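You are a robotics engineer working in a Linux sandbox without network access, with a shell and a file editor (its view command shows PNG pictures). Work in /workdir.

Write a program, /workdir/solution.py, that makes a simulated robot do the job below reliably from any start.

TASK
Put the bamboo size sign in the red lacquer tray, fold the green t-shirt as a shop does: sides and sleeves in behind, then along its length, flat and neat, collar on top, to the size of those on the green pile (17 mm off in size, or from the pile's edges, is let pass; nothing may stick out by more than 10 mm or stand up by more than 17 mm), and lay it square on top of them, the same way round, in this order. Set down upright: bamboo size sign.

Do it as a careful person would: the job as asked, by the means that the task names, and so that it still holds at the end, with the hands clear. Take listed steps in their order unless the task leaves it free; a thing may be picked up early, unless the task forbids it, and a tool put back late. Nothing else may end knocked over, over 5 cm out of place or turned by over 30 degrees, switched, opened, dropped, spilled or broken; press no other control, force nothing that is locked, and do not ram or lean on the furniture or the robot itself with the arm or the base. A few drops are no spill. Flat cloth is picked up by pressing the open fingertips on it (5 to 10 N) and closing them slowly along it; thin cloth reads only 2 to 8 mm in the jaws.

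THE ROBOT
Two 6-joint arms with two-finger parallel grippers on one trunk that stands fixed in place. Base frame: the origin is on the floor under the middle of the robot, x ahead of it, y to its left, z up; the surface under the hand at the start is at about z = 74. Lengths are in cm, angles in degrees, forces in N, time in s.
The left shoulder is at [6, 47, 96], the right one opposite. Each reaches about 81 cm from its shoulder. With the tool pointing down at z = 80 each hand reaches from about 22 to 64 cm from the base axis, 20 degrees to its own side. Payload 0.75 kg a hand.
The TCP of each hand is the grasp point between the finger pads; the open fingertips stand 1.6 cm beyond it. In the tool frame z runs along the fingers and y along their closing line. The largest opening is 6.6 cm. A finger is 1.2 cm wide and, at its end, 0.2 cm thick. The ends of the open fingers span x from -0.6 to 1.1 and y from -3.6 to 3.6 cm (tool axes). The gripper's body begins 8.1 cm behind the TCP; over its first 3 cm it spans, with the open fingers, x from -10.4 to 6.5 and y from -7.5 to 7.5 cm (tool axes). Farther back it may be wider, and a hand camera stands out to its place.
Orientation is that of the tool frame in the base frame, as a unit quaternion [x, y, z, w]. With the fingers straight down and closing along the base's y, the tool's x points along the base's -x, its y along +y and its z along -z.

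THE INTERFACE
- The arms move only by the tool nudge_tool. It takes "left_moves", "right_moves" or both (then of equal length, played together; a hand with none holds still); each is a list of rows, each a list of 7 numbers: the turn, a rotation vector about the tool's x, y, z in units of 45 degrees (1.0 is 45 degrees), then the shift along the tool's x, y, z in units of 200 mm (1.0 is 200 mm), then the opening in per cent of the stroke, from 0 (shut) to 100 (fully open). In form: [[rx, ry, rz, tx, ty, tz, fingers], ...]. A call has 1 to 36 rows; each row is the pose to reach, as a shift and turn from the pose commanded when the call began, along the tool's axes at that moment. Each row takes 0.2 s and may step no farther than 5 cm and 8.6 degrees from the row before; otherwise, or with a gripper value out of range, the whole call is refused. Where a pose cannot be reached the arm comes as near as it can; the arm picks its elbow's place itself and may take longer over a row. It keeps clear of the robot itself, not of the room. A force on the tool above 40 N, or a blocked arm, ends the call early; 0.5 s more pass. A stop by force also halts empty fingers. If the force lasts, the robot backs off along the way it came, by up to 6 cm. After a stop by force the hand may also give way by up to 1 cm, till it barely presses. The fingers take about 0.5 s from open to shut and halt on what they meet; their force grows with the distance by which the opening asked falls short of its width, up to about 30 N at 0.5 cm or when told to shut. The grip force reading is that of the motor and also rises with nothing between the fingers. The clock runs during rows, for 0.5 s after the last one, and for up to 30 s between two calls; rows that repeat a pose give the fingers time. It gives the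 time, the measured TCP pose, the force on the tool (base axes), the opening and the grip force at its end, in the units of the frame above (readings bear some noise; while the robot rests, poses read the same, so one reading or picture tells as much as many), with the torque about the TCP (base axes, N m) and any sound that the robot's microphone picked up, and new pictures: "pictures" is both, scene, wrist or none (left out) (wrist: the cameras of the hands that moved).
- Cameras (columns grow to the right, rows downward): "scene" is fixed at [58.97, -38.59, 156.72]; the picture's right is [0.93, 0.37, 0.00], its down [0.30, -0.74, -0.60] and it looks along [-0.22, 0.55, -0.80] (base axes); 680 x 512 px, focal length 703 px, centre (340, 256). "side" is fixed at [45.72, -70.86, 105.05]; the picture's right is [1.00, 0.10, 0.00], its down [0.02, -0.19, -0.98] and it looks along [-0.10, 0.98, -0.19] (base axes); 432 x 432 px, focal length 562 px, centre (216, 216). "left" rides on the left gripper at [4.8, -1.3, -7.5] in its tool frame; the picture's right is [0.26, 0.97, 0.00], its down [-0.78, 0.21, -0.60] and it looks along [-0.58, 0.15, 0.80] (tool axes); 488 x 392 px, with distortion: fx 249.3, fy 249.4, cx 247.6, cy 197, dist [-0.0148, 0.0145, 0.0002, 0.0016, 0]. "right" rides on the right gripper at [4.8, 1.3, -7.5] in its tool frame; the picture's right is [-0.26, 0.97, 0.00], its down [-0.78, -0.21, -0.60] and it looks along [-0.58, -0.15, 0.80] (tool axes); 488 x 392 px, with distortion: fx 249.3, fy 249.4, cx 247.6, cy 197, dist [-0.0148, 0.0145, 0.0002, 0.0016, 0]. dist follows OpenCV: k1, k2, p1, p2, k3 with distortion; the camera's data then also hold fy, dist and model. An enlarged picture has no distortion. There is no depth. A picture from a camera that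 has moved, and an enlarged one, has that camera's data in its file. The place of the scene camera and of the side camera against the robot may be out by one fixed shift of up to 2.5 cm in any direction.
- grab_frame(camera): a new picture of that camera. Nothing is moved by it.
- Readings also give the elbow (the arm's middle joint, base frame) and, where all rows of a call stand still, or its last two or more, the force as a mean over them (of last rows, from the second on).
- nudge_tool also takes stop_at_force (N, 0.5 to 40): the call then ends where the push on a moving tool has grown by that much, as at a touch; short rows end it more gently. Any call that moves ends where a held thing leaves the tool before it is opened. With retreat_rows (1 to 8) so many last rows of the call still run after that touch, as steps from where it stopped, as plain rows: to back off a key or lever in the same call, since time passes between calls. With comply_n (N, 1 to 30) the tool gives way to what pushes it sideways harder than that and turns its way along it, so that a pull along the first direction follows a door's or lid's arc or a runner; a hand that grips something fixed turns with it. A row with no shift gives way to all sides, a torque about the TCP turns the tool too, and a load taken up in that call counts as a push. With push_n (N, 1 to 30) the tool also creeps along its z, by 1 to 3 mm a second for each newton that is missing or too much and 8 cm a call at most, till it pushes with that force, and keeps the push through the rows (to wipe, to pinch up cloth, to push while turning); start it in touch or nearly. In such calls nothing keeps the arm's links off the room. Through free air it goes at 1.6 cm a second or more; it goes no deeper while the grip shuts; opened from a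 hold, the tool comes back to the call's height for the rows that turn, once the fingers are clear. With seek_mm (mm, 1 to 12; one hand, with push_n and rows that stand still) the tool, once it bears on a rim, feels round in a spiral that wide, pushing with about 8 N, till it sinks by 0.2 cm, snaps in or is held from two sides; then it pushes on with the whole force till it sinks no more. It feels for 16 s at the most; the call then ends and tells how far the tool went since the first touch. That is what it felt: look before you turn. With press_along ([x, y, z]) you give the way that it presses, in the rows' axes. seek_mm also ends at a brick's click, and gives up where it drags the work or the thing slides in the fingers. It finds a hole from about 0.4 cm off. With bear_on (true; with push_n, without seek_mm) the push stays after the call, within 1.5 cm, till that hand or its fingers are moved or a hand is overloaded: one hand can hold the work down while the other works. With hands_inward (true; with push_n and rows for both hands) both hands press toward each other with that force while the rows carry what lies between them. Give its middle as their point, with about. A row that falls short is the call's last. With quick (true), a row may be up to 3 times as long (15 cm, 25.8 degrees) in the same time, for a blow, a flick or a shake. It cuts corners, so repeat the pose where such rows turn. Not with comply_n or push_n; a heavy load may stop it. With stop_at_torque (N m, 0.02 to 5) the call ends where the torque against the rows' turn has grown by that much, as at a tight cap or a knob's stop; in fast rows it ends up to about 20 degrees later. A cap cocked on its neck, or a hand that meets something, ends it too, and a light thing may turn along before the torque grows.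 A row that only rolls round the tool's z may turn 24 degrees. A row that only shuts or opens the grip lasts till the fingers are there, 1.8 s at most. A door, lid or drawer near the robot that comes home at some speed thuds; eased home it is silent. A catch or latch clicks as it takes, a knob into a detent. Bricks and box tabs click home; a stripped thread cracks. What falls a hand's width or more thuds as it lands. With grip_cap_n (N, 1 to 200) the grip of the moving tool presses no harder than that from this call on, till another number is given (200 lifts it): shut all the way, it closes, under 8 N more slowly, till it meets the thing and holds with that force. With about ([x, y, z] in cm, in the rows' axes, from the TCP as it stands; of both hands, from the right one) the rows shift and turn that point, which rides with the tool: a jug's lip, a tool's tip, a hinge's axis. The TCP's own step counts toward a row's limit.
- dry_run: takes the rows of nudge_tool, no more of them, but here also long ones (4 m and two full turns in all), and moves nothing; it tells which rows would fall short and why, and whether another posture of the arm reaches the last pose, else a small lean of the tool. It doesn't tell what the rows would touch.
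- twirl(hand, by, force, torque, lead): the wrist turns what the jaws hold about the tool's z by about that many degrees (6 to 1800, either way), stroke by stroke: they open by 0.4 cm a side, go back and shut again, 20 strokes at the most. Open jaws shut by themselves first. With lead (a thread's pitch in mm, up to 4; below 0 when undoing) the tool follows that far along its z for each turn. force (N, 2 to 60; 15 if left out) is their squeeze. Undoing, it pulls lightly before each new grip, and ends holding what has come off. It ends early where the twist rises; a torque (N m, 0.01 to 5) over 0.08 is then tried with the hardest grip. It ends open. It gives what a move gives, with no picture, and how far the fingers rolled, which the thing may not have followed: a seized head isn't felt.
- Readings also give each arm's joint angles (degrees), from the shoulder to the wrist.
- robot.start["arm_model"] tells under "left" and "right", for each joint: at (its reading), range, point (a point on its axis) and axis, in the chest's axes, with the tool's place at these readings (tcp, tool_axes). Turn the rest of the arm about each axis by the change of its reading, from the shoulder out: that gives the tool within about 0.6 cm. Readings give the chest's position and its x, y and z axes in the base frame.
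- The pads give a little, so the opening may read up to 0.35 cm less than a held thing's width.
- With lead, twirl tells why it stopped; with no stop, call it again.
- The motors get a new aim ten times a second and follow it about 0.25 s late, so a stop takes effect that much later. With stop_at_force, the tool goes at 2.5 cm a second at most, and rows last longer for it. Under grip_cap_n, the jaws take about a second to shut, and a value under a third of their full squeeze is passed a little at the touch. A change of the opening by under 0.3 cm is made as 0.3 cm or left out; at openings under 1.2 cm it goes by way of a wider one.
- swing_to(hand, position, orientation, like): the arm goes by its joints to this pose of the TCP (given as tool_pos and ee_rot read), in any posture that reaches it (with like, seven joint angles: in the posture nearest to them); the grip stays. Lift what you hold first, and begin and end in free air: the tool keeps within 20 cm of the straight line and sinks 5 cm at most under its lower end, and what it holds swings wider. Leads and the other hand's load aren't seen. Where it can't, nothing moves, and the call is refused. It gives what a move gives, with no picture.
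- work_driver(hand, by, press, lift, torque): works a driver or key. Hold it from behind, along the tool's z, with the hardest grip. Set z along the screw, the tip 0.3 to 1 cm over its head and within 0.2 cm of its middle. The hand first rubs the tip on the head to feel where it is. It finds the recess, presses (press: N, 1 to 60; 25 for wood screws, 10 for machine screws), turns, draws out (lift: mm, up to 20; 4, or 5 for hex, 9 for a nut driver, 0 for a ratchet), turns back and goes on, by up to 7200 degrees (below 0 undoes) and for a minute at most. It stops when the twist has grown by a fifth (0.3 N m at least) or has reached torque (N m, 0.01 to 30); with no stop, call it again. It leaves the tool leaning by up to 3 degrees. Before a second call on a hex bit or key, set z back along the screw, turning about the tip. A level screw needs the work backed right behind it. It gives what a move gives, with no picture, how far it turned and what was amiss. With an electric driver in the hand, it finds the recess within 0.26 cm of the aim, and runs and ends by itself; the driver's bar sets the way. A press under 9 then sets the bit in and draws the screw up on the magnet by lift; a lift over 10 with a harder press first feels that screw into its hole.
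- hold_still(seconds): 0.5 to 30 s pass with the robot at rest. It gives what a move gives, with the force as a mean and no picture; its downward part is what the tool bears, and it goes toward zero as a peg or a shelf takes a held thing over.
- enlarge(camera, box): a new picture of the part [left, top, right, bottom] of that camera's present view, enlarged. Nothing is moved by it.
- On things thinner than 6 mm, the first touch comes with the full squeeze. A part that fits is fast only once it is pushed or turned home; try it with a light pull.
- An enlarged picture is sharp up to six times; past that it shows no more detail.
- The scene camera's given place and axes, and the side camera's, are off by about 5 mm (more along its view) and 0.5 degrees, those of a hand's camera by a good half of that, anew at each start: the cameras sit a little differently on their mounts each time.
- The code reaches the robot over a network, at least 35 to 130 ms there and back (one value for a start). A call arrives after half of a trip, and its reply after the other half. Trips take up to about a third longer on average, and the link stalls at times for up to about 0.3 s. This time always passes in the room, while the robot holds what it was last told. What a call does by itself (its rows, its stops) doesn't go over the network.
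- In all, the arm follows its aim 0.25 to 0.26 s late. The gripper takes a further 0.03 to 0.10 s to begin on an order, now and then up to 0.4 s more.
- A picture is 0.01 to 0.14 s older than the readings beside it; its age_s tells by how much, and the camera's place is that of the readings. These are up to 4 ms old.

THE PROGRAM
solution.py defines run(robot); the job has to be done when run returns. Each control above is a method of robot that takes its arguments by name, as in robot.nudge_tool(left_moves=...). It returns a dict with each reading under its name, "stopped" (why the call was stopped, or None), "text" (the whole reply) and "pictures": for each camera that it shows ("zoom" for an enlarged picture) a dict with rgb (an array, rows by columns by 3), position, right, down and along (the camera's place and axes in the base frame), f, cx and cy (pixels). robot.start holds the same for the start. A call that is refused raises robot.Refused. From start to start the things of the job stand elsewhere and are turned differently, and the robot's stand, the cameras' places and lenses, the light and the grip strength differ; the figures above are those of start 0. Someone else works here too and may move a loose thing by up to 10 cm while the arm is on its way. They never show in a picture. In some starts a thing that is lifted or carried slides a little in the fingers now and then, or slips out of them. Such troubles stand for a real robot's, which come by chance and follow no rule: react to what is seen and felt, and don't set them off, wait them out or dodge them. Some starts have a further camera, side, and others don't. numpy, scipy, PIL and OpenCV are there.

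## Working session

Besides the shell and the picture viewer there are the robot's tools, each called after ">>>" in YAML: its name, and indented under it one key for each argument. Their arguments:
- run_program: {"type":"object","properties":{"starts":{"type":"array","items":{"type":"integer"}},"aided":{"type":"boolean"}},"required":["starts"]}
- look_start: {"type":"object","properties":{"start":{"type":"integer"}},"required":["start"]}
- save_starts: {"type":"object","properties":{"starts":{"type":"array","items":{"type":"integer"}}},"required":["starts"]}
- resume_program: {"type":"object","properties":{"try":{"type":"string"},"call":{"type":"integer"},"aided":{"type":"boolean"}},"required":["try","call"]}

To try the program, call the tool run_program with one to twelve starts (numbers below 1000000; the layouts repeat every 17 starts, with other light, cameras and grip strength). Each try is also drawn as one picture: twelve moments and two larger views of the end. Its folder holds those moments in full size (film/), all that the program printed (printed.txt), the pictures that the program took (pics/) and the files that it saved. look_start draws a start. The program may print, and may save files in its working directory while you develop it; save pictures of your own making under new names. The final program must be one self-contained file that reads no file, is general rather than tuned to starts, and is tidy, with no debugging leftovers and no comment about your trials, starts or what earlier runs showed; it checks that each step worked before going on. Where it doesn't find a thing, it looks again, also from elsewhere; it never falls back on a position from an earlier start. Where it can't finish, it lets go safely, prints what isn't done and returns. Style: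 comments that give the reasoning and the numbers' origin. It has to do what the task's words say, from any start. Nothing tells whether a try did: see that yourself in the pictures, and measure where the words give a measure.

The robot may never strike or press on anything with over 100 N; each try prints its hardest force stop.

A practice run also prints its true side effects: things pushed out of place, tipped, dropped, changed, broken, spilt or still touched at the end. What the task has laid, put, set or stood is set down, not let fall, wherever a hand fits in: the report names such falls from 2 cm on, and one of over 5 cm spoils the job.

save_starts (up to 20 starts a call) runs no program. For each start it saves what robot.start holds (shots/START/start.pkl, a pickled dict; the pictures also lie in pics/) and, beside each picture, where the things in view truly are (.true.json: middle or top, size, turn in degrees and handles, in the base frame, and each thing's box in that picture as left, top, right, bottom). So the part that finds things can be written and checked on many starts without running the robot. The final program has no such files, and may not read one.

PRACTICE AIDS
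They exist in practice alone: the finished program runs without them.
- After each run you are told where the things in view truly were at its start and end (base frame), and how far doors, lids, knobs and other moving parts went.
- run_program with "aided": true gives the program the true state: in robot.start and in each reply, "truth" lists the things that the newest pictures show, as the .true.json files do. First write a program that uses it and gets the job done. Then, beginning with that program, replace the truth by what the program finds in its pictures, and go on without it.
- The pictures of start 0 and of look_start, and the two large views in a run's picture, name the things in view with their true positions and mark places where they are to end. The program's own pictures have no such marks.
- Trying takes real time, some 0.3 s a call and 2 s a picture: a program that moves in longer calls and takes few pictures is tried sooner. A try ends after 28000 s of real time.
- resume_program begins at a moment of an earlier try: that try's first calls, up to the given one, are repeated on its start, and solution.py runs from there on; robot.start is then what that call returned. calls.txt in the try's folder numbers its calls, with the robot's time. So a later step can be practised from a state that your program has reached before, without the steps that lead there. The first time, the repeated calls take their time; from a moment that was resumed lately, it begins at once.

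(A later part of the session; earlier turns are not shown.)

```bash
cd /workdir && cat p2_arm.py dev.py var.py build.sh
```

```text
# ---------------------------------------------------------------- moving

FINGERTIP = 1.6   # beyond the TCP
STROKE = 6.6      # the largest opening
SHOULDER = {"left": vec(6, 47, 96), "right": vec(6, -47, 96)}


def spare_reach(hand, tip, turn):
    """How much farther the wrist could go. From the arm model: links of 30.6 and 30 cm, 21.6 cm
    from wrist to fingertips, and an upper arm that can't sink under 4.6 cm above the shoulder."""
    wrist = tip - 21.6 * turn[:, 2] - SHOULDER[hand]
    if wrist[2] > 9:
        return 60.3 - np.linalg.norm(wrist)
    return 30.25 + np.sqrt(max(30 ** 2 - (wrist[2] - 4.6) ** 2, 0)) - np.hypot(*wrist[:2])


def within_reach(hand, tip, turn):
    """The pose, with the fingers leant away from the shoulder as far as it takes to get there."""
    away = bearing(tip - SHOULDER[hand])
    turns = [lean(angle, away) @ turn for angle in range(0, 61, 2)]
    return tip, max(turns, key=lambda t: min(spare_reach(hand, tip, t), 1.5))


class Arms:
    """Moves both arms through poses of the base frame, keeping track of what was commanded."""

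    def __init__(self, robot):
        self.robot, self.readings = robot, robot.start
        self.aim = {hand: self.pose(hand) for hand in HANDS}
        self.opening = {hand: self.width(hand) for hand in HANDS}

    def pose(self, hand):
        turn = Rotation.from_quat(self.readings[hand + "_ee_rot"]).as_matrix()
        return vec(*self.readings[hand + "_tool_pos"]) + FINGERTIP * turn[:, 2], turn

    def tip(self, hand):
        return self.pose(hand)[0]

    def width(self, hand):
        return self.readings[hand + "_width"]

    def lag(self, hand):
        """How far the soft arm rests from its aim."""
        return self.aim[hand][0] - self.tip(hand)

    def move(self, ways, speed=14, rows=1, hold=0, **options):
        """Go through each hand's list of (tip, turn, opening); what is left out or None stays.

        Each leg takes at least `rows` rows, and the last pose is kept for `hold` more.
        Returns whether the end was reached."""
        most_turn = 22 if options.get("quick") else 8  # degrees a row, under the limits 25.8 and 8.6
        paths = {hand: [(*self.aim[hand], self.opening[hand])] for hand in ways}
        for leg in zip(*ways.values()):
            ends = {hand: [old if new is None else new for old, new in zip(paths[hand][-1], (*goal, None, None))]
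                    for hand, goal in zip(ways, leg)}
            twists = {hand: Rotation.from_matrix(paths[hand][-1][1].T @ ends[hand][1]).as_rotvec() for hand in ways}
            count = int(np.ceil(max(rows, *(np.linalg.norm(ends[h][0] - paths[h][-1][0]) / (0.2 * speed) for h in ways),
                                    *(np.degrees(np.linalg.norm(twists[h])) / most_turn for h in ways))))
            for hand, (end, _, final) in ends.items():
                tip, turn, opening = paths[hand][-1]
                for t in np.arange(1, count + 1) / count:
                    # The fingers shut by degrees but open at once: small steps open are slow.
                    paths[hand].append((tip + t * (end - tip), turn @ cv2.Rodrigues(t * twists[hand])[0],
                                        max(final, opening + t * (final - opening))))
        paths = {hand: path[1:] + path[-1:] * hold for hand, path in paths.items()}
        length = len(next(iter(paths.values())))
        return all(self.send({hand: path[k:k + 36] for hand, path in paths.items()}, options)
                   for k in range(0, length, 36))

    def send(self, paths, options):
        moves = {}
        for hand, path in paths.items():
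            start, axes = self.aim[hand]
            moves[hand + "_moves"] = [
                [*(Rotation.from_matrix(axes.T @ turn).as_rotvec(degrees=True) / 45).tolist(),
                 *(axes.T @ (tip - start - FINGERTIP * (turn[:, 2] - axes[:, 2])) / 20).tolist(),
                 float(np.clip(100 * opening / STROKE, 0, 100))] for tip, turn, opening in path]
        reply = self.robot.nudge_tool(**moves, **options)
        self.readings = {**self.readings, **reply}
        arrived = not reply["stopped"] and "out of reach" not in reply["text"]
        for hand, path in paths.items():
            tip, turn, self.opening[hand] = path[-1]
            if not arrived:
                tip, turn = self.pose(hand)
            elif "push_n" in options:
                # Pressing has moved the aim; the arm gives about 1.1 mm a newton.
                tip = tip + turn[:, 2] * (self.tip(hand)[2] - 0.11 * options["push_n"] - tip[2]) / turn[2, 2]
            self.aim[hand] = tip, turn
        return arrived

    def travel(self, ways, **options):
        return self.move(ways, speed=45, quick=True, **options)

    def shift(self, steps, opening=None, **options):
        return self.move({hand: [(*within_reach(hand, self.aim[hand][0] + step, self.aim[hand][1]), opening)]
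                          for hand, step in steps.items()}, **options)

    def settle(self, hand, tip, turn):
        """Go to a pose by the joints, which also makes the commanded pose known again."""
        reply = self.robot.swing_to(hand=hand, position=(tip - FINGERTIP * turn[:, 2]).tolist(),
                                    orientation=Rotation.from_matrix(turn).as_quat().tolist(),
                                    like=self.robot.start[hand + "_joint angles"])
        self.readings = {**self.readings, **reply}
        self.aim[hand] = tip, turn




# ================= development wrapper (not part of the final program)
import os, pickle, time, traceback
_f = open('log.txt', 'w') if 'runs' in os.getcwd() else None
def _log(*a): print(*a, file=_f, flush=True)
def note(*a): _log('  #', *[np.round(np.array(x, float), 2).tolist() if not isinstance(x, str) else x for x in a])
def startno(): return int(os.getcwd().split('start')[-1].split('_')[0])
class _Proxy:
    def __init__(s, r): s.r = r; s.start = r.start; s.Refused = r.Refused; s.L = [('start', {}, r.start)]; s.job = None
    def __getattr__(s, name):
        def call(**kw):
            rep = getattr(s.r, name)(**kw)
            who = [f.name for f in traceback.extract_stack()[:-1] if f.name not in ('send', '<genexpr>', 'move', '<dictcomp>', '<listcomp>', 'run', '<module>')][-3:]
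            s.L.append(('.'.join(who), kw, rep))
            if name != 'grab_frame':
                o = f"[{len(s.L)-1}] {'.'.join(who)} t={rep.get('time')}" + (f" STOP={rep['stopped']}" if rep.get('stopped') else '')
                for h in HANDS:
                    if h + '_moves' in kw or kw.get('hand') == h:
                        R = Rotation.from_quat(rep[h + '_ee_rot']).as_matrix()
                        o += f" | {h[0]} {(rep[h+'_tool_pos']+1.6*R[:,2]).round(1).tolist()} F={np.round(rep[h+'_force']).astype(int).tolist()} w={rep[h+'_width']} g={rep[h+'_gripper_force']:.0f}"
                x = [l for l in rep['text'].split('\n') if l and not l.startswith(('left_', 'right_', 'chest', 'time', 'left joints', 'right joints', 'picture'))]
                _log(o + (f'\n   TEXT {x}' if x else ''))
            return rep
        return call
_px = None
def snap(*cams):
    for c in cams:
        if c in _px.start['pictures']: _px.grab_frame(camera=c)
def stage(job, name):
    _px.job = job
    _log(f'== {name} (after call {len(_px.L)-1}) cpu={time.process_time():.1f}')
    _px.S.append((name, len(_px.L) - 1, dict(grey=dict(job.grey), errors=dict(job.errors), middle=job.middle, poses=[s.pose.copy() for s in (job.shirt, job.tray, job.sign, *job.pile)])))
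    if name == STOP_AT: raise Failed('stop here')
_run = run
def run(robot):
    global _px
    _px = _Proxy(robot); _px.S = []
    P.update(VARIANTS.get(startno(), {})); _log(P)
    try: _run(_px)
    except Exception: _log(traceback.format_exc())
    finally:
        if _f: pickle.dump((_px.L, _px.S), open('log.pkl', 'wb'))
STOP_AT = 'fold_first_side'
VARIANTS = {}
cat p0_head.py p1_vis.py p2_arm.py p3_job.py dev.py var.py > solution.py
```

```bash
cd /workdir && cat p3_job.py
```

```text
# ---------------------------------------------------------------- the job

# From these poses the two hand cameras together see the pile, the tray and all the work.
LOOKOUT = {"left": (vec(31, 39, 116), down(-90)), "right": (vec(40, -37, 114), down(78))}
HAND_ERROR = (0.6, 2.5)    # cm and degrees by which a hand is truly off its reading
SCENE_ERROR = (1.3, 0.5)   # the same for the scene camera
KNOWN_ERROR = (0.03, 0.05)  # what is left once a camera has been fitted at that very pose

LAYER = 0.4                # thickness of the cloth
NECK, COLLAR = 43.8, 45.3  # from the hem to the back of the neck, and to the collar's tips
STRIP_WIDTH = FOLDED_WIDTH - 0.2
PACKET_LENGTH = FOLDED_LENGTH - 0.5
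P = dict(skew=30, arc=0.7, hem_lean=35, sleeve_lean=0, lift=12, scoop=(14, 40), depth=3.5, top=25.8)


class Job:
    def __init__(self, robot):
        self.robot, self.arms = robot, Arms(robot)
        self.grey, self.errors, self.views = {}, {}, []
        self.shirt, self.tray, self.sign = flat_shirt(), tray_shape(), sign_shape(PILE_TOP)
        self.pile = [folded_shirt(PILE_TOP), folded_shirt(PILE_TOP - 2.1)]
        self.middle = None

    # ------------------------------------------------------------ looking

    def view(self, camera, fitted=False):
        picture = self.robot.grab_frame(camera=camera)["pictures"][camera]
        grey = self.grey.setdefault(camera, table_colour(picture))
        pivot = self.arms.tip(camera) if camera in HANDS else vec(*picture["position"])
        if fitted and camera in self.errors:
            return View(picture, grey, pivot, KNOWN_ERROR, self.errors[camera])
        return View(picture, grey, pivot, HAND_ERROR if camera in HANDS else SCENE_ERROR)

    def look(self, cameras=HANDS):
        arms = self.arms
        arms.travel({hand: [(*LOOKOUT[hand], STROKE)] for hand in HANDS}, hold=2)
        for hand in HANDS:
            if np.linalg.norm(arms.tip(hand) - LOOKOUT[hand][0]) > 1.8:  # more than sag and friction
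                arms.settle(hand, *LOOKOUT[hand])
        self.views = [self.view(camera, fitted=True) for camera in cameras]

    def survey(self):
        """Find everything, and fit the cameras to it: the known outlines show how each is off."""
        cameras = (*HANDS, "scene")
        self.look(cameras)
        note('match', search(self.views, self.shirt, range(-40, 41, 5), step=1),
             search(self.views[::2], self.pile[0], range(-30, 31, 6)),
             search(self.views[::2], self.tray, range(-180, 0, 10)))
        self.pile[1].pose = self.pile[0].pose.copy()
        note('seen', adjust(self.views, [self.shirt, self.tray, *self.pile]))
        self.errors = {camera: view.error for camera, view in zip(cameras, self.views)}
        note('errors', *self.errors.values())
        note('poses', self.shirt.pose, self.tray.pose, *(p.pose for p in self.pile))
        # The pile stands in the front half of a table that is 55 cm deep.
        self.middle = self.pile[0].pose[0] + 11.2

    def hand_error(self, hand, shapes):
        """Where the fingertips truly are against the shapes, less where they are read."""
        view = self.view(hand)
        seen = adjust([view], [], shapes, scales=(1.2, 0.6, 0.3, 0.2))
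        note('hand error', hand, view.error, seen)
        return view.error[:3]

    # ------------------------------------------------------------ the sign

    def plan_placing(self):
        """The lean of the grip on the sign, and the sign's place and yaw in the tray.

        The hand leans in the sign's own plane, which keeps the pads flat on it, brings a far
        tray within reach and keeps the hand's body from standing out behind the tray."""
        tray = self.tray
        yaw = wrap(tray.yaw + 90, 180) - 90
        behind = (tray.points @ tray.axes().T)[:, 0].max() + tray.pose[0]
        choices = []
        for angle in (20, 30, 40):
            for twist in (0, 10, -10, 20, -20):
                for nearer in (0, 0.6, 1.2):
                    place = tray.point(z=TABLE + 3) - nearer * heading(yaw + 90)
                    turn = lean(angle, yaw + twist) @ down(yaw + twist)
                    body = (place - 9.7 * turn[:, 2])[0] + 7.5 * abs(turn[0, 1])
                    trouble = max(1.5 - spare_reach("left", place, turn), 0) + max(body - behind, 0)
                    choices.append((10 * trouble + nearer + abs(twist) / 12 + angle / 30, angle, yaw + twist, place))
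        return min(choices, key=lambda choice: choice[0])[1:]

    def move_sign(self):
        arms, sign = self.arms, self.sign
        note('sign match', search(self.views[::2], sign, range(-180, 0, 10)), adjust(self.views, [sign]), sign.pose)
        angle, _, _ = self.plan_placing()
        for _ in range(4):
            yaw = wrap(sign.yaw + 90, 180) - 90
            grip = sign.point(z=PILE_TOP + 2.2) + 0.5 * heading(yaw)
            turn = lean(angle, yaw) @ down(yaw)
            arms.travel({"left": [(grip + 8 * UP, turn, STROKE)]}, hold=2)
            view, before = self.view("left"), sign.pose.copy()
            note('sign near', search([view], sign, range(-180, 0, 10)), adjust([view], [sign], self.pile), sign.pose, view.error)
            if np.linalg.norm((sign.pose - before)[:2]) < 2:
                break
        grip = sign.point(z=PILE_TOP + 2.2) + 0.5 * heading(yaw) - view.error[:3] + arms.lag("left")
        arms.move({"left": [(grip + 5 * UP,), (grip,)]})
        self.view('left')
        arms.move({"left": [(None, None, 0)]})
        held = arms.tip("left")[2] - PILE_TOP
        arms.shift({"left": 3 * UP})
        note('sign width', arms.width('left'), held)
        if not 2.4 < arms.width("left") < 3.4:
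            raise Failed("the sign is not in the hand")
        _, yaw, place = self.plan_placing()
        turn = lean(angle, yaw) @ down(yaw)
        arms.move({"left": [(at(place, arms.aim["left"][0][2] - 0.5) + 0.5 * heading(yaw), turn)]}, hold=1)
        views = [self.view("left"), self.view("right", fitted=True), self.view("scene", fitted=True)]
        note('tray', search(views[1:], self.tray, range(-180, 0, 10)), adjust(views, [self.tray]), self.tray.pose, views[0].error)
        _, yaw, place = self.plan_placing()
        turn = lean(angle, yaw) @ down(yaw)
        place = at(place - views[0].error[:3], TABLE + TRAY_FLOOR + held) + 0.5 * heading(yaw)
        arms.move({"left": [(place + 4 * UP, turn), (place + 1.3 * UP,)]}, speed=8)
        arms.shift({"left": -1.3 * UP}, rows=4, hold=2, push_n=2)
        arms.move({"left": [(None, None, 5.5)]})
        arms.shift({"left": 9 * UP})
        self.look((*HANDS, "scene"))
        placed = sign_shape(TABLE + TRAY_FLOOR)
        note('placed', search(self.views, placed, range(-180, 0, 10)), adjust(self.views, [placed]), placed.pose)

    # ------------------------------------------------------------ handling cloth

    def hover(self, grips, opening, shapes=None, height=2.5):
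        """Bring the hands over their grips (tip, turn). Returns for each what has to be added to
        a true place to get its reading."""
        arms = self.arms
        arms.travel({hand: [(tip + (height + 7) * UP, turn, opening)] for hand, (tip, turn) in grips.items()})
        arms.move({hand: [(tip + height * UP,)] for hand, (tip, _) in grips.items()}, hold=1)
        return {hand: -at(self.hand_error(hand, shapes), 0) if shapes else np.zeros(3) for hand in grips}

    def press(self, tips, force):
        """From a hover, go over the places `tips` (as read) and press down."""
        arms = self.arms
        steps = {hand: at(tip - arms.tip(hand), -0.8) + 1.7 * at(arms.aim[hand][1][:, 2], 0) / arms.aim[hand][1][2, 2]
                 for hand, tip in tips.items()}
        arms.shift(steps, rows=2, hold=6, push_n=force)

    def shut(self, ways, force, rows):
        arms = self.arms
        if not arms.move(ways, rows=rows, push_n=force):
            arms.move({hand: [(None, None, 0)] for hand in ways})

    def holding(self, hands):
        return all(self.arms.width(hand) > 0.08 for hand in hands)  # empty jaws read 0

    def pinch(self, grips, shapes):
        """Pinch up a ridge of flat cloth."""
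        offsets = self.hover(grips, 3.6, shapes)
        self.press({hand: grips[hand][0] + offsets[hand] for hand in grips}, 6)
        self.shut({hand: [(self.arms.aim[hand][0] - 0.1 * UP, None, 0)] for hand in grips}, 6, rows=5)
        return offsets

    def clamp(self, edges, shapes, depth, opening, leans, thickness=LAYER):
        """Take edges (point, outward bearing, hand's yaw) flat between the pads.

        One fingertip presses on the cloth `depth` inside the edge and stays there. The other
        slides in along the table and turns the edge up, while the hand leans from leans[0] to
        leans[1]. Unlike a pinched ridge, this leaves no doubled cloth behind."""
        arms = self.arms

        def pose(hand, share):
            point, out, yaw = edges[hand]
            angle = np.interp(share, (0, 1), leans)
            half = opening * (1 - share) / 2
            tip = point + (half * np.cos(np.radians(angle)) - depth) * heading(out)
            return within_reach(hand, at(tip, TABLE + half * np.sin(np.radians(angle))), lean(angle, out + 180) @ down(yaw))

        grips = {hand: pose(hand, 0) for hand in edges}
        offsets = self.hover(grips, opening, shapes, height=2.3 + thickness / 2)
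        self.press({hand: grips[hand][0] + offsets[hand] for hand in edges}, 4)
        snap(*edges)
        # A pressed hand trails its aim by about half a centimetre.
        self.shut({hand: [(arms.aim[hand][0] + pose(hand, s)[0] - grips[hand][0] - 0.5 * heading(edges[hand][1]),
                           pose(hand, s)[1], opening * (1 - s)) for s in np.arange(1, 7) / 6] for hand in edges}, 4, rows=1)
        snap(*edges)
        return offsets

    def carry(self, ways, speed=12, **options):
        """Carry cloth through (tip, turn) poses."""
        self.arms.move({hand: [within_reach(hand, *pose) for pose in way] for hand, way in ways.items()}, speed, **options)

    def slide(self, touches, yaws, centre, stages, thickness):
        """Turn and shift the cloth on the table with the shut fingertips pressed on it.

        `stages` lists the turn so far and where `centre` then is."""
        arms = self.arms
        self.hover({hand: within_reach(hand, touches[hand] + thickness * UP, down(yaws[hand])) for hand in HANDS}, 0, height=2)
        self.press(touches, 3)
        between = (touches["left"] + touches["right"]) / 2
        ways = {}
        for hand, touch in touches.items():
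            # The hands aim 0.8 cm farther apart each, or their lag would push up a wrinkle.
            arm = touch - centre + 0.8 * heading(bearing(touch - between))
            ways[hand] = [(at(place + about(UP, angle) @ arm, arms.aim[hand][0][2]), down(yaws[hand] + angle))
                          for angle, place in stages]
        self.carry(ways, speed=14, rows=2, push_n=3)
        arms.shift({hand: 6 * UP for hand in HANDS}, speed=20)

    def let_go(self, wipes, opening=2.4):
        """Open, and leave along the cloth, so that the trailing finger lays the held bit flat."""
        arms = self.arms
        arms.move({hand: [(None, None, opening)] for hand in wipes})
        snap('side')
        self.carry({hand: [(arms.aim[hand][0] + step, arms.aim[hand][1]) for step in (wipe, 1.2 * wipe + 7 * UP)]
                    for hand, wipe in wipes.items()})

    def shirt_part(self, wanted):
        """Fit one part of the flat outline alone: a wrinkle elsewhere then doesn't matter."""
        part = self.shirt.part(wanted)
        seen = adjust(self.views, [part], self.pile, scales=(1.2, 0.6, 0.3, 0.2), drift=(2, 2, 5))[0]
        note('part', part.pose, seen)
        return part

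    # ------------------------------------------------------------ folding

    def turn_shirt(self):
        """Slide the flat shirt round till its collar points left."""
        shirt = self.shirt
        note('shirt', search(self.views, shirt, range(-40, 41, 5), step=1), adjust(self.views, [shirt], self.pile), shirt.pose)
        centre = shirt.point(22.5)
        along = next((a for a in range(32, 16, -1) if np.linalg.norm((shirt.point(a, 12) - SHOULDER["left"])[:2]) < 68), 16)
        # The shirt first moves right, so that its sleeve passes the pile.
        aside = min(centre[1], -11.5)
        stages = [((90 - shirt.yaw) * s, vec(np.interp(s, (0, 0.25, 0.6, 1), (centre[0], self.middle, self.middle - 1, self.middle)),
                                             np.interp(s, (0, 0.13, 0.5, 1), (centre[1], aside, aside, -8)), TABLE))
                  for s in np.arange(1, 13) / 12]
        self.slide({"left": shirt.point(along, 12), "right": shirt.point(8, -10)}, {"left": -70, "right": 20}, centre, stages, LAYER)
        self.look()
        note('shirt', search(self.views, shirt, range(60, 121, 5), step=1), adjust(self.views, [shirt], self.pile), shirt.pose)

    def fold_first_side(self):
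        """Lift the shirt by the near fold line and lay it on its face, away from the robot."""
        top = self.shirt_part(lambda along, across: (along > 29) & (across > -8))
        hem = self.shirt_part(lambda along, across: (along < 14) & (across > -8))
        line = STRIP_WIDTH / 2 + 1.1  # the bend takes this much
        points = {"left": top.point(39, line + 0.5), "right": hem.point(3.5, line)}
        turns = {"left": down(top.yaw - 180), "right": down(hem.yaw)}
        outline = cloth_outline(self.views, self.pile, TABLE + 0.25, TABLE + 0.25)
        self.pinch({hand: within_reach(hand, points[hand] + LAYER * UP, turns[hand]) for hand in HANDS}, [outline, *self.pile])
        # The cloth hangs 36 cm. The path keeps it taut, so that it is drawn flat as it lands.
        ys, turns = {"left": 10.5, "right": -25.8}, {"left": down(-90), "right": down(90)}
        self.carry({hand: [(at(self.arms.aim[hand][0], TABLE + 4), turns[hand]), (vec(points[hand][0], ys[hand], TABLE + 17), turns[hand])]
                    + [(vec(x, ys[hand], TABLE + z), turns[hand]) for x, z in ((29, 32), (23.5, 39))] for hand in HANDS}, speed=18)
        path = ((25, 36), (31.5, 28.5), (39, 23.5), (47.5, 17), (54.5, 9.5), (58.5, 4), (61, 1.5))
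        self.carry({hand: [(vec(x, ys[hand], TABLE + z), lean(np.interp(x, (45, 61), (0, 16)), 0) @ turns[hand]) for x, z in path]
                    for hand in HANDS}, speed=14)
        self.arms.move({hand: [(None, None, 2.4)] for hand in HANDS})
        snap('side')
        self.carry({hand: [(vec(x, ys[hand], TABLE + z), lean(32, 0) @ turns[hand]) for x, z in ((63.5, 2.4), (63, 9))] for hand in HANDS})
        self.shirt.pose = vec(62 - STRIP_WIDTH / 2, ys["right"] - 3.2, 90)
        self.look()

    def fold_second_side(self):
        """Fold the near side over, by its cuff and its hem corner, to the pile's width."""
        arms = self.arms
        sleeve = self.shirt_part(lambda along, across: across > 17)
        body = self.shirt_part(lambda along, across: (along < 23) & (across > 0))
        outline = cloth_outline(self.views, self.pile, TABLE + 0.3, TABLE + 0.5)
        far = side_of(outline, body, -90, 1, 41)
        note('far', far)
        fold = [body.point(along, STRIP_WIDTH - distance) for along, distance in zip((1, 41), far)]
        axis = bearing(fold[1] - fold[0])
        over = heading(axis - 90)
        depth, skew = 2.4, P['skew']
        edges = {"left": (sleeve.point(32.3, 25.15), sleeve.yaw + 90 + skew, sleeve.yaw - 180 + skew),
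                 "right": (body.point(2.2, 16.55), body.yaw + 90, body.yaw)}
        offsets = self.clamp(edges, [outline, *self.pile], depth, 4.6, (8, 8))
        ways, wipes = {}, {}
        for hand, (point, out, yaw) in edges.items():
            start = point - depth * heading(out)
            radius = (fold[0] - start) @ over
            twist = -2 * wrap(out - axis - 90)
            wipes[hand] = 3.5 * heading(out + 180 + twist) + 0.3 * UP
            final, height = (P['sleeve_lean'], 2.4) if hand == "left" else (P['hem_lean'], 1.6)
            ways[hand] = [(start + offsets[hand] + over * (radius + 0.2) * (1 - np.cos(np.pi * s))
                           + UP * (P['arc'] * radius * np.sin(np.pi * s) + 0.8 + (height - 0.8) * s),
                           lean(8 - (8 + final) * s, out + 180 + twist * s) @ down(yaw + twist * s)) for s in np.arange(1, 9) / 8]
        self.carry(ways, speed=14)
        note('ends', *(arms.tip(h) - ways[h][-1][0] for h in HANDS))
        self.let_go(wipes)
        self.shirt.pose = vec(*(fold[0] + over * STRIP_WIDTH / 2 - heading(axis))[:2], axis)
        self.look()
        snap('side')

    def measure_strip(self):
        """Set the shirt's frame on the folded strip; returns its outline and its width at both ends."""
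        strip = Shape.polygon("green", [(a + COLLAR / 2 - 0.7, b) for a, b in rectangle(NECK, STRIP_WIDTH)], [TABLE + 0.6])
        match = search(self.views, strip, self.shirt.yaw + np.arange(-15, 16, 5), step=1)
        outline = cloth_outline(self.views, self.pile, TABLE + 0.5, TABLE + 0.7)
        for _ in range(2):
            left, right = side_of(outline, strip, 90, 1, 41), side_of(outline, strip, -90, 1, 41)
            ends = [strip.point(along, across) for along, across in zip((1, 41), (left - right) / 2)]
            yaw = bearing(ends[1] - ends[0])
            hem = side_of(outline, strip, 180, -7, 7).mean()
            strip.pose = vec(*(ends[0] - (1 + hem) * heading(yaw))[:2], strip.yaw + wrap(yaw - strip.yaw))
        self.shirt.pose = strip.pose
        note('strip', match, strip.pose, left + right, side_of(outline, strip, 0, -2.5, 2.5))
        return outline, left + right

    def turn_strip(self):
        """Slide the strip round till it lies beside the pile, its collar toward the robot."""
        self.measure_strip()
        strip, pile = self.shirt, self.pile[0]
        centre = strip.point(22.5)
        # 33 cm from the pile's middle leaves room for the leaning hand between the two.
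        end = vec(43.5, pile.pose[1] - 33.5 + (43.5 - pile.pose[0]) * np.tan(np.radians(pile.yaw)), TABLE)
        stages = [((180 + pile.yaw - strip.yaw) * s, vec(np.interp(s, (0, 0.6, 0.8, 1), (centre[0], 42, 42, end[0])),
                                                          np.interp(s, (0, 0.4, 1), (centre[1], centre[1], end[1])), TABLE))
                  for s in np.arange(1, 13) / 12]
        self.slide({"left": strip.point(36), "right": strip.point(10)}, {"left": -90, "right": 10}, centre, stages, 3 * LAYER)
        strip.pose[2] = 180 + pile.yaw
        self.look()

    def fold_in_half(self):
        """Take both shoulders from the side and turn the collar half over onto the hem half."""
        outline, _ = self.measure_strip()
        strip, pile = self.shirt, self.pile[0]
        held = side_of(outline, strip, 0, -2.5, 2.5).mean() - 4.8
        ahead = strip.yaw - 180
        signs = {"left": 1, "right": -1}
        depth = 2.6
        edges = {hand: (strip.point(held, -sign * side_of(outline, strip, -90 * sign, held - 4, held + 2).mean()), ahead + 90 * sign, ahead)
                 for hand, sign in signs.items()}
        offsets = self.clamp(edges, [outline, *self.pile], depth, 5.2, (9, 28), 2 * LAYER)
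        spread = np.linalg.norm(edges["left"][0] - edges["right"][0]) / 2 - depth + 0.3
        start = (edges["left"][0] + edges["right"][0]) / 2
        forward, leftward = heading(ahead), heading(ahead + 90)
        crease = max((pile.point(-PACKET_LENGTH / 2) - start) @ forward, 22.5 - start[0])
        reach = PACKET_LENGTH - (COLLAR - NECK + 4.8)
        path = ((0, 4, 0), (crease / 3, 12, 40), (crease, P['top'], 75), (crease + 0.5, 19, 90), (crease + 0.4 * reach, 15.5, 115),
                (crease + 0.75 * reach, 10.5, 145), (crease + 0.95 * reach, 6, 170), (crease + reach + 0.4, 3.6, 180))

        def pose(hand, along, z, roll):
            sign = signs[hand]
            flat = lean(90 - 35 * np.cos(np.radians(roll)), ahead - 90 * sign) @ down(ahead)
            turn = lean(-15 * np.sin(np.radians(roll)), ahead - 90 * sign) @ about(leftward, roll) @ flat
            return start + offsets[hand] + along * forward + sign * spread * leftward + z * UP, turn

        self.carry({hand: [pose(hand, *p) for p in path[:4]] for hand in HANDS})
        snap('side', 'scene', 'left')
        self.carry({hand: [pose(hand, *p) for p in path[4:]] for hand in HANDS})
        snap('scene', 'left')
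        self.let_go({hand: 3.8 * sign * leftward + 2.4 * UP for hand, sign in signs.items()})
        # The wrists are near the end of their roll, and have to go back the way they came.
        self.arms.travel({hand: [(self.arms.aim[hand][0] + rise * (UP + 0.6 * sign * leftward), down(sign * yaw))
                                 for rise, yaw in ((8, 100), (16, 0))] for hand, sign in signs.items()})
        self.shirt.pose = vec(*(start + (crease + PACKET_LENGTH / 2) * forward)[:2], ahead)
        note('packet aim', self.shirt.pose)
        self.look()
        snap('side', 'scene')

    def measure_packet(self):
        packet = folded_shirt(TABLE + 2.6)
        match = search(self.views, packet, self.shirt.yaw + np.arange(-15, 16, 5)) if 0 else 0
        packet.pose = self.shirt.pose.copy()
        outline = cloth_outline(self.views, self.pile, TABLE + 0.8, TABLE + 2.0)
        for _ in range(2):
            left, right = side_of(outline, packet, 90, -9, 7), side_of(outline, packet, -90, -9, 7)
            crease = side_of(outline, packet, 180, -7, 7)
            collar = np.percentile(packet.local(outline.points)[:, 0], 98)
            slant = np.degrees((np.diff(left - right)[0] / 16 + np.diff(crease)[0] / 14) / 3)
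            packet.pose = vec(*packet.point((collar - crease.mean()) / 2, (left - right).mean() / 2)[:2], packet.yaw + slant)
        size = vec(collar + crease.mean(), (left + right).mean())
        note('packet', packet.pose, size, left, right, crease)
        return packet, outline, size

    def lay_on_pile(self):
        """Take the packet by its left edge and draw it onto the pile."""
        arms, pile = self.arms, self.pile[0]
        packet, outline, size = self.measure_packet()
        depth = P['depth']
        offset = self.clamp({"left": (packet.point(0, size[1] / 2), packet.yaw + 90, packet.yaw)}, [outline, *self.pile],
                            depth, STROKE, P['scoop'], 6 * LAYER)["left"]
        start, end = packet.point(0, size[1] / 2 - depth) + offset, pile.point(0, size[1] / 2 - depth) + offset
        gap = pile.local(start)
        lift = P['lift']
        path = [(gap[0], gap[1] + 0.5, 4), (gap[0] / 2, gap[1] + 7, lift - 1), (0, -9, lift), (0, -2, lift - 1), (0, size[1] / 2 - depth - 2, 7.6), (0, size[1] / 2 - depth + 0.3, 6.4)]
        way = [(pile.point(a, b, TABLE + z) + (offset if k > 1 else 0), lean(50, pile.yaw - 90) @ down(pile.yaw)) for k, (a, b, z) in enumerate(path)]
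        self.carry({"left": way[:3]}, speed=10)
        snap('side', 'scene', 'left', 'right')
        self.carry({"left": way[3:]}, speed=8)
        snap('scene', 'left')
        self.let_go({"left": 4.2 * heading(pile.yaw + 90) + 2.2 * UP}, opening=3.5)
        self.look((*HANDS, "scene"))
        snap('side')


def run(robot):
    job = Job(robot)
    for step in (job.survey, job.move_sign, job.turn_shirt, job.fold_first_side, job.fold_second_side,
                 job.turn_strip, job.fold_in_half, job.lay_on_pile):
        stage(job, step.__name__)
        step()
```

```bash
cd /workdir && cat runs/009_start18/log.txt; echo; cat runs/009_start15/log.txt; cat c1.py c2.py
```

```text
{'skew': 30, 'arc': 0.7, 'hem_lean': 35, 'sleeve_lean': 0, 'lift': 12, 'scoop': (14, 40), 'depth': 3.5, 'top': 25.8}
== survey (after call 0) cpu=0.4
[1] survey.look.travel t=2.0 | l [30.9, 39.0, 115.4] F=[0, 0, -4] w=6.6 g=0 | r [40.1, -37.4, 113.6] F=[0, 0, -2] w=6.6 g=0
  # match 0.77 0.75 0.76
  # seen [1.0, 1.0, 0.8, 0.32]
  # errors [0.3, -0.33, 0.15, -1.44, -0.91, 0.57] [-0.26, 0.11, 0.4, 2.72, -0.78, 1.81] [-0.26, 0.98, 0.01, 0.36, -0.2, 0.09]
  # poses [23.53, -10.6, -1.0] [59.4, 30.03, -65.16] [33.87, 30.05, -2.77] [32.9, 29.81, -2.44]
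== move_sign (after call 4) cpu=0.6
  # sign match 0.82 [1.0] [33.01, 29.46, -89.39]
[5] _run_code.move_sign.travel t=4.4 | l [33.4, 29.0, 89.0] F=[1, 0, 2] w=6.6 g=0
  # sign near 0.76 [0.74, 0.46, 0.0] [33.2, 29.63, -89.17] [0.76, -0.52, 0.11, -1.33, -1.27, 2.56]
[7] _run_module_as_main._run_code.move_sign t=6.0 | l [32.4, 29.4, 80.3] F=[2, -1, 3] w=6.6 g=0
[9] _run_module_as_main._run_code.move_sign t=7.4 | l [32.4, 29.4, 80.2] F=[1, 0, 2] w=2.94 g=25
[10] _run_code.move_sign.shift t=8.4 | l [31.5, 29.7, 82.1] F=[-1, 0, -6] w=2.94 g=25
  # sign width 2.94 1.97
[11] _run_module_as_main._run_code.move_sign t=11.2 | l [59.2, 29.4, 82.0] F=[-10, 2, 0] w=2.94 g=25
  # tray 0.45 [0.56] [61.12, 25.14, -65.06] [0.33, 0.02, 0.11, 0.36, -0.69, 0.77]
[15] _run_module_as_main._run_code.move_sign t=13.4 | l [61.0, 24.7, 78.0] F=[-2, 0, 2] w=2.94 g=25
[16] _run_code.move_sign.shift t=15.3 | l [61.1, 24.6, 77.3] F=[-2, 0, 6] w=2.94 g=25
[17] _run_module_as_main._run_code.move_sign t=16.3 | l [61.1, 24.7, 77.1] F=[-1, 1, 2] w=5.55 g=0
[18] _run_code.move_sign.shift t=17.7 | l [60.4, 24.9, 84.0] F=[0, 0, -4] w=5.55 g=0
[19] move_sign.look.travel t=19.7 | l [31.2, 39.1, 115.1] F=[-1, 0, -4] w=6.6 g=0 | r [40.1, -37.5, 113.9] F=[1, 1, -1] w=6.6 g=0
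  # placed 0.57 [1.0] [61.56, 24.19, -64.96]
== turn_shirt (after call 22) cpu=1.1
  # shirt 0.9 [1.0, 0.65, 0.35] [23.12, -10.7, -1.86]
[23] slide.hover.travel t=22.3 | l [54.1, 0.9, 83.0] F=[-9, 9, 0] w=0.0 g=20 | r [31.1, -20.9, 84.0] F=[0, -1, 2] w=0.0 g=19
[24] turn_shirt.slide.hover t=23.7 | l [54.7, 0.4, 76.3] F=[-4, 5, 3] w=0.0 g=20 | r [31.2, -20.8, 76.9] F=[1, 1, 2] w=0.0 g=20
[25] slide.press.shift t=25.9 | l [54.5, 0.2, 74.4] F=[-9, 10, 6] w=0.0 g=19 | r [30.8, -20.9, 75.1] F=[1, 0, 3] w=0.0 g=19
[26] turn_shirt.slide.carry t=31.4 | l [33.9, 1.2, 74.1] F=[0, 4, 8] w=0.0 g=20 | r [55.7, -23.2, 74.2] F=[-9, -5, 6] w=0.0 g=19
[27] turn_shirt.slide.shift t=32.4 | l [32.4, 1.5, 78.2] F=[2, -4, -3] w=0.0 g=19 | r [55.0, -23.5, 78.2] F=[0, 0, -4] w=0.0 g=20
[28] turn_shirt.look.travel t=34.6 | l [30.9, 38.8, 115.7] F=[-2, 0, -4] w=6.6 g=0 | r [40.1, -37.4, 113.3] F=[0, -1, -4] w=6.57 g=0
  # shirt 0.86 [0.72, 0.65, 0.34] [37.5, -32.52, 76.02]
== fold_first_side (after call 30) cpu=1.4
Traceback (most recent call last):
  File "solution.py", line 911, in run
    try: _run(_px)
         ~~~~^^^^^
  File "solution.py", line 870, in run
    stage(job, step.__name__)
    ~~~~~^^^^^^^^^^^^^^^^^^^^
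  File "solution.py", line 905, in stage
    if name == STOP_AT: raise Failed('stop here')
                        ^^^^^^^^^^^^^^^^^^^^^^^^^
<run_path>.Failed: stop here


{'skew': 30, 'arc': 0.7, 'hem_lean': 35, 'sleeve_lean': 0, 'lift': 12, 'scoop': (14, 40), 'depth': 3.5, 'top': 25.8}
== survey (after call 0) cpu=0.4
[1] survey.look.travel t=2.0 | l [30.9, 39.0, 115.5] F=[-1, -1, -4] w=6.59 g=0 | r [39.9, -37.2, 113.7] F=[-7, -1, -5] w=6.59 g=0
  # match 0.63 0.76 0.81
  # seen [1.0, 1.0, 0.83, 0.45]
  # errors [-0.03, 0.43, 0.55, 1.67, 0.41, 0.5] [-0.02, -0.43, 0.43, -1.43, -0.79, -6.21] [0.21, -0.11, -0.79, -0.07, -0.01, 0.25]
  # poses [24.45, -11.14, -3.13] [55.37, 31.31, -89.48] [33.6, 30.09, 6.12] [34.87, 29.68, 3.87]
== move_sign (after call 4) cpu=0.6
  # sign match 0.83 [1.0] [34.1, 29.44, -80.78]
[5] _run_code.move_sign.travel t=4.2 | l [34.2, 28.6, 88.8] F=[1, -1, 3] w=6.59 g=0
  # sign near 0.76 [0.54, 0.37, 0.0] [33.94, 25.99, -80.88] [-0.39, -0.01, -0.17, 0.27, 0.95, -1.56]
[7] _run_code.move_sign.travel t=5.5 | l [33.7, 25.6, 88.4] F=[-4, 2, 0] w=6.59 g=0
  # sign near 0.52 [0.51, 0.29, 0.0] [33.35, 29.62, -79.64] [-0.29, -0.07, -0.19, 0.5, 0.87, -1.34]
[9] _run_code.move_sign.travel t=6.8 | l [33.5, 28.7, 88.5] F=[6, -3, -2] w=6.59 g=0
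  # sign near 0.82 [0.72, 0.39, 0.0] [33.83, 26.82, -80.57] [-0.37, -0.02, -0.1, 0.33, 1.01, -1.76]
[11] _run_code.move_sign.travel t=8.1 | l [33.6, 26.3, 88.6] F=[-4, 3, 1] w=6.59 g=0
  # sign near 0.58 [0.58, 0.31, 0.0] [34.03, 25.82, -79.51] [-0.31, -0.05, -0.19, 0.36, 0.82, -1.35]
[13] _run_module_as_main._run_code.move_sign t=9.6 | l [35.1, 25.2, 81.0] F=[1, 1, 3] w=6.59 g=0
[15] _run_module_as_main._run_code.move_sign t=11.0 | l [35.1, 25.2, 80.9] F=[1, 0, 2] w=2.91 g=33
[16] _run_code.move_sign.shift t=12.0 | l [34.5, 25.4, 83.0] F=[0, -1, -5] w=2.91 g=33
  # sign width 2.91 2.67
[17] _run_module_as_main._run_code.move_sign t=14.4 | l [55.2, 30.5, 82.9] F=[-7, 0, 1] w=2.91 g=33
  # tray 0.43 [0.89] [47.55, 35.73, -83.99] [0.0, 0.0, 0.0, 0.0, 0.0, 0.0]
[21] _run_module_as_main._run_code.move_sign t=17.1 | l [47.3, 34.6, 79.0] F=[1, 0, 2] w=2.91 g=33
[22] _run_code.move_sign.shift t=18.8 | l [47.4, 34.7, 77.1] F=[-2, 0, 3] w=2.91 g=33
[23] _run_module_as_main._run_code.move_sign t=19.8 | l [47.3, 34.6, 77.1] F=[-4, 1, 4] w=5.5 g=0
[24] _run_code.move_sign.shift t=21.2 | l [46.7, 34.6, 85.0] F=[-1, 0, -4] w=5.52 g=0
[25] move_sign.look.travel t=22.9 | l [30.9, 39.1, 115.6] F=[-1, 1, -5] w=6.59 g=0 | r [40.0, -37.2, 113.8] F=[-3, 0, 0] w=6.59 g=0
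  # placed 0.55 [0.81] [46.26, 38.64, -68.25]
== turn_shirt (after call 28) cpu=1.2
  # shirt 0.78 [0.59, 0.11, 0.42] [24.78, -11.25, -3.61]
[29] slide.hover.travel t=25.5 | l [53.3, -1.2, 83.0] F=[-10, 10, 1] w=0.0 g=26 | r [32.4, -21.5, 83.8] F=[1, -1, 2] w=0.0 g=25
[30] turn_shirt.slide.hover t=26.8 | l [53.6, -1.5, 76.6] F=[0, 0, 3] w=0.0 g=26 | r [32.5, -21.3, 76.8] F=[1, 1, 2] w=0.0 g=26
[31] slide.press.shift t=29.0 | l [53.1, -0.9, 75.0] F=[-9, 8, 7] w=0.0 g=26 | r [32.1, -21.7, 75.0] F=[2, 0, 3] w=0.0 g=26
[32] turn_shirt.slide.carry t=34.5 | l [33.5, -2.0, 74.5] F=[-4, 11, 7] w=0.0 g=25 | r [55.4, -22.9, 74.3] F=[-9, -4, 5] w=0.0 g=25
[33] turn_shirt.slide.shift t=35.6 | l [32.5, -1.7, 78.2] F=[0, 1, -3] w=0.0 g=25 | r [54.8, -23.2, 78.2] F=[0, 0, -4] w=0.0 g=26
[34] turn_shirt.look.travel t=37.9 | l [30.9, 38.7, 115.6] F=[-2, 0, -4] w=6.58 g=0 | r [40.1, -37.0, 113.0] F=[0, 0, -5] w=6.58 g=0
  # shirt 0.7 [0.24, 0.07, 0.22] [39.72, -31.48, 77.62]
== fold_first_side (after call 36) cpu=1.5
Traceback (most recent call last):
  File "solution.py", line 911, in run
    try: _run(_px)
         ~~~~^^^^^
  File "solution.py", line 870, in run
    stage(job, step.__name__)
    ~~~~~^^^^^^^^^^^^^^^^^^^^
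  File "solution.py", line 905, in stage
    if name == STOP_AT: raise Failed('stop here')
                        ^^^^^^^^^^^^^^^^^^^^^^^^^
<run_path>.Failed: stop here

from vis import *
import os,glob
S=sorted(int(d) for d in os.listdir('shots'))
def truth(i):
    T=[]
    for f in glob.glob(f'shots/{i}/pics/*.true.json'):
        for t in json.load(open(f))['things']:
            t={k:v for k,v in t.items() if k!='box'}
            if t not in T: T.append(t)
    return T
def get(T,n): return max((t for t in T if t['name']==n),key=lambda t:t['centre'][2])
if __name__=='__main__':
    ims=[]
    for i in S[:24]:
        s=start(i); T=truth(i); p=get(T,'folded green t-shirt'); g=get(T,'bamboo size sign')
        cam=s['pictures']['scene']; u,v=project(cam,np.array(p['centre'])+[10,0,0]).astype(int)
        im=np.pad(cam['rgb'],((200,200),(200,200),(0,0)))[v+200-110:v+200+110,u+200-160:u+200+160]; ims.append(im)
    Image.fromarray(np.vstack([np.hstack(ims[k:k+6]) for k in range(0,24,6)])).save('v/a.jpg',quality=90)
from c1 import S,truth,get,start
from PIL import Image
import time,sys
exec(open('p0_head.py').read()+open('p1_vis.py').read())
def tip(s,h):
    return np.array(s[h+'_tool_pos'])+1.6*Rotation.from_quat(s[h+'_ee_rot']).as_matrix()[:,2]
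def true_shapes(T):
    sh,p1,p0,tr,sg=flat_shirt(),folded_shirt(PILE_TOP),folded_shirt(PILE_TOP-2.1),tray_shape(),sign_shape(PILE_TOP)
    t=get(T,'green t-shirt'); c=np.array(t['own_corners']); O=(c[0]+c[1])/2; sh.pose=vec(O[0],O[1],bearing(np.array(t['neck'])-O))
    F=sorted((t for t in T if t['name']=='folded green t-shirt'),key=lambda t:-t['centre'][2])
    for s,t in zip((p1,p0),F): s.pose=vec(*t['centre'][:2],t['yaw']+90)
    for s,n in ((tr,'lacquer tray'),(sg,'bamboo size sign')):
        t=get(T,n); s.pose=vec(*t['centre'][:2],t['yaw'])
    return [sh,p1,p0,tr,sg]
def px(v,P):
    o,a=v.camera(); d=(P-o)@a; d=d[d[:,2]>1]
    if not len(d): return np.zeros((0,2))
    d=d[np.abs(d[:,:2]/d[:,2:]).max(1)<1.3]
    if not len(d): return np.zeros((0,2))
    return cv2.projectPoints(d,np.zeros(3),np.zeros(3),v.lens,v.distortion)[0][:,0]
def draw(v,shapes,k=1):
    im=cv2.resize(v.picture['rgb'],None,fx=k,fy=k,interpolation=cv2.INTER_CUBIC)
    def dots(P,c):
        for u,w in np.rint((P+.5)*k-.5).astype(int):
            if 0<=u<im.shape[1] and 0<=w<im.shape[0]: im[w,u]=c
    for s in shapes:
        for z in {s.levels[0],s.levels[-1]}:
            P=s.points[::2]@s.axes().T+s.pose[:2]; dots(px(v,np.column_stack([P,np.full(len(P),z)])),(255,0,255))
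    o,a=v.camera()
    for c,col in (('green',(255,255,0)),('red',(0,255,255)),('wood',(0,0,255))):
        r=v.trace(c)[0]
        if len(r): dots(px(v,o+10*r@a.T),col)
    return im
if __name__=='__main__':
    R={k:[] for k in range(5)}; ims=[]
    for i in S[:23]:
        s=start(i); T=true_shapes(truth(i)); t0=time.time(); o=f'{i:3}'
        for c in('scene','left','right'):
            p=s['pictures'][c]; v=View(p,table_colour(p),tip(s,c) if c!='scene' else np.array(p['position']),(.7,2.5) if c!='scene' else (1.5,.5))
            q=adjust([v],[],T); o+=f' {c[0]} {v.error.round(1)}'
            org,ax=v.camera()
            for col in('green','red','wood'):
                rays=v.trace(col)[0]@ax.T
                if not len(rays): continue
                al=[x for x in T if x.colour==col]; G=[x.graze(org,rays) for x in al]; own=np.argmin([np.copysign(np.hypot(g[0],g[3]),g[0]) for g in G],0)
                if c!='left' or q[0]>.1:
                  for k,(x,g) in enumerate(zip(al,G)):
                    u=(own==k)&(abs(g[0])<1.5)&(g[3]<1); R[T.index(x)].append(np.column_stack([x.local(g[1][u]),g[1][u,2]>np.mean(x.levels)]))
            if i in(0,5,8) : ims.append(cv2.resize(draw(v,T),(640,490)))
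        print(o,f'{time.time()-t0:.2f}')
    Image.fromarray(np.vstack([np.hstack(ims[k:k+3]) for k in (0,3,6)])).save('v/b.jpg',quality=90)
    im=np.zeros((1100,1900,3),np.float32)
    for k,(ox,oy,sc) in enumerate(((30,550,20),(1250,260,22),(1250,800,22),(1720,200,20),(1720,600,30))):
        P=np.vstack(R[k])
        for x,y,up in P: im[int(oy-y*sc),int(ox+x*sc)]+=(60,60,0) if up else (0,60,60)
        for x,y in T[k].points: im[int(oy-y*sc),int(ox+x*sc)]=(255,0,0)
    Image.fromarray(np.clip(im,0,255).astype(np.uint8)).save('v/a.png')
```

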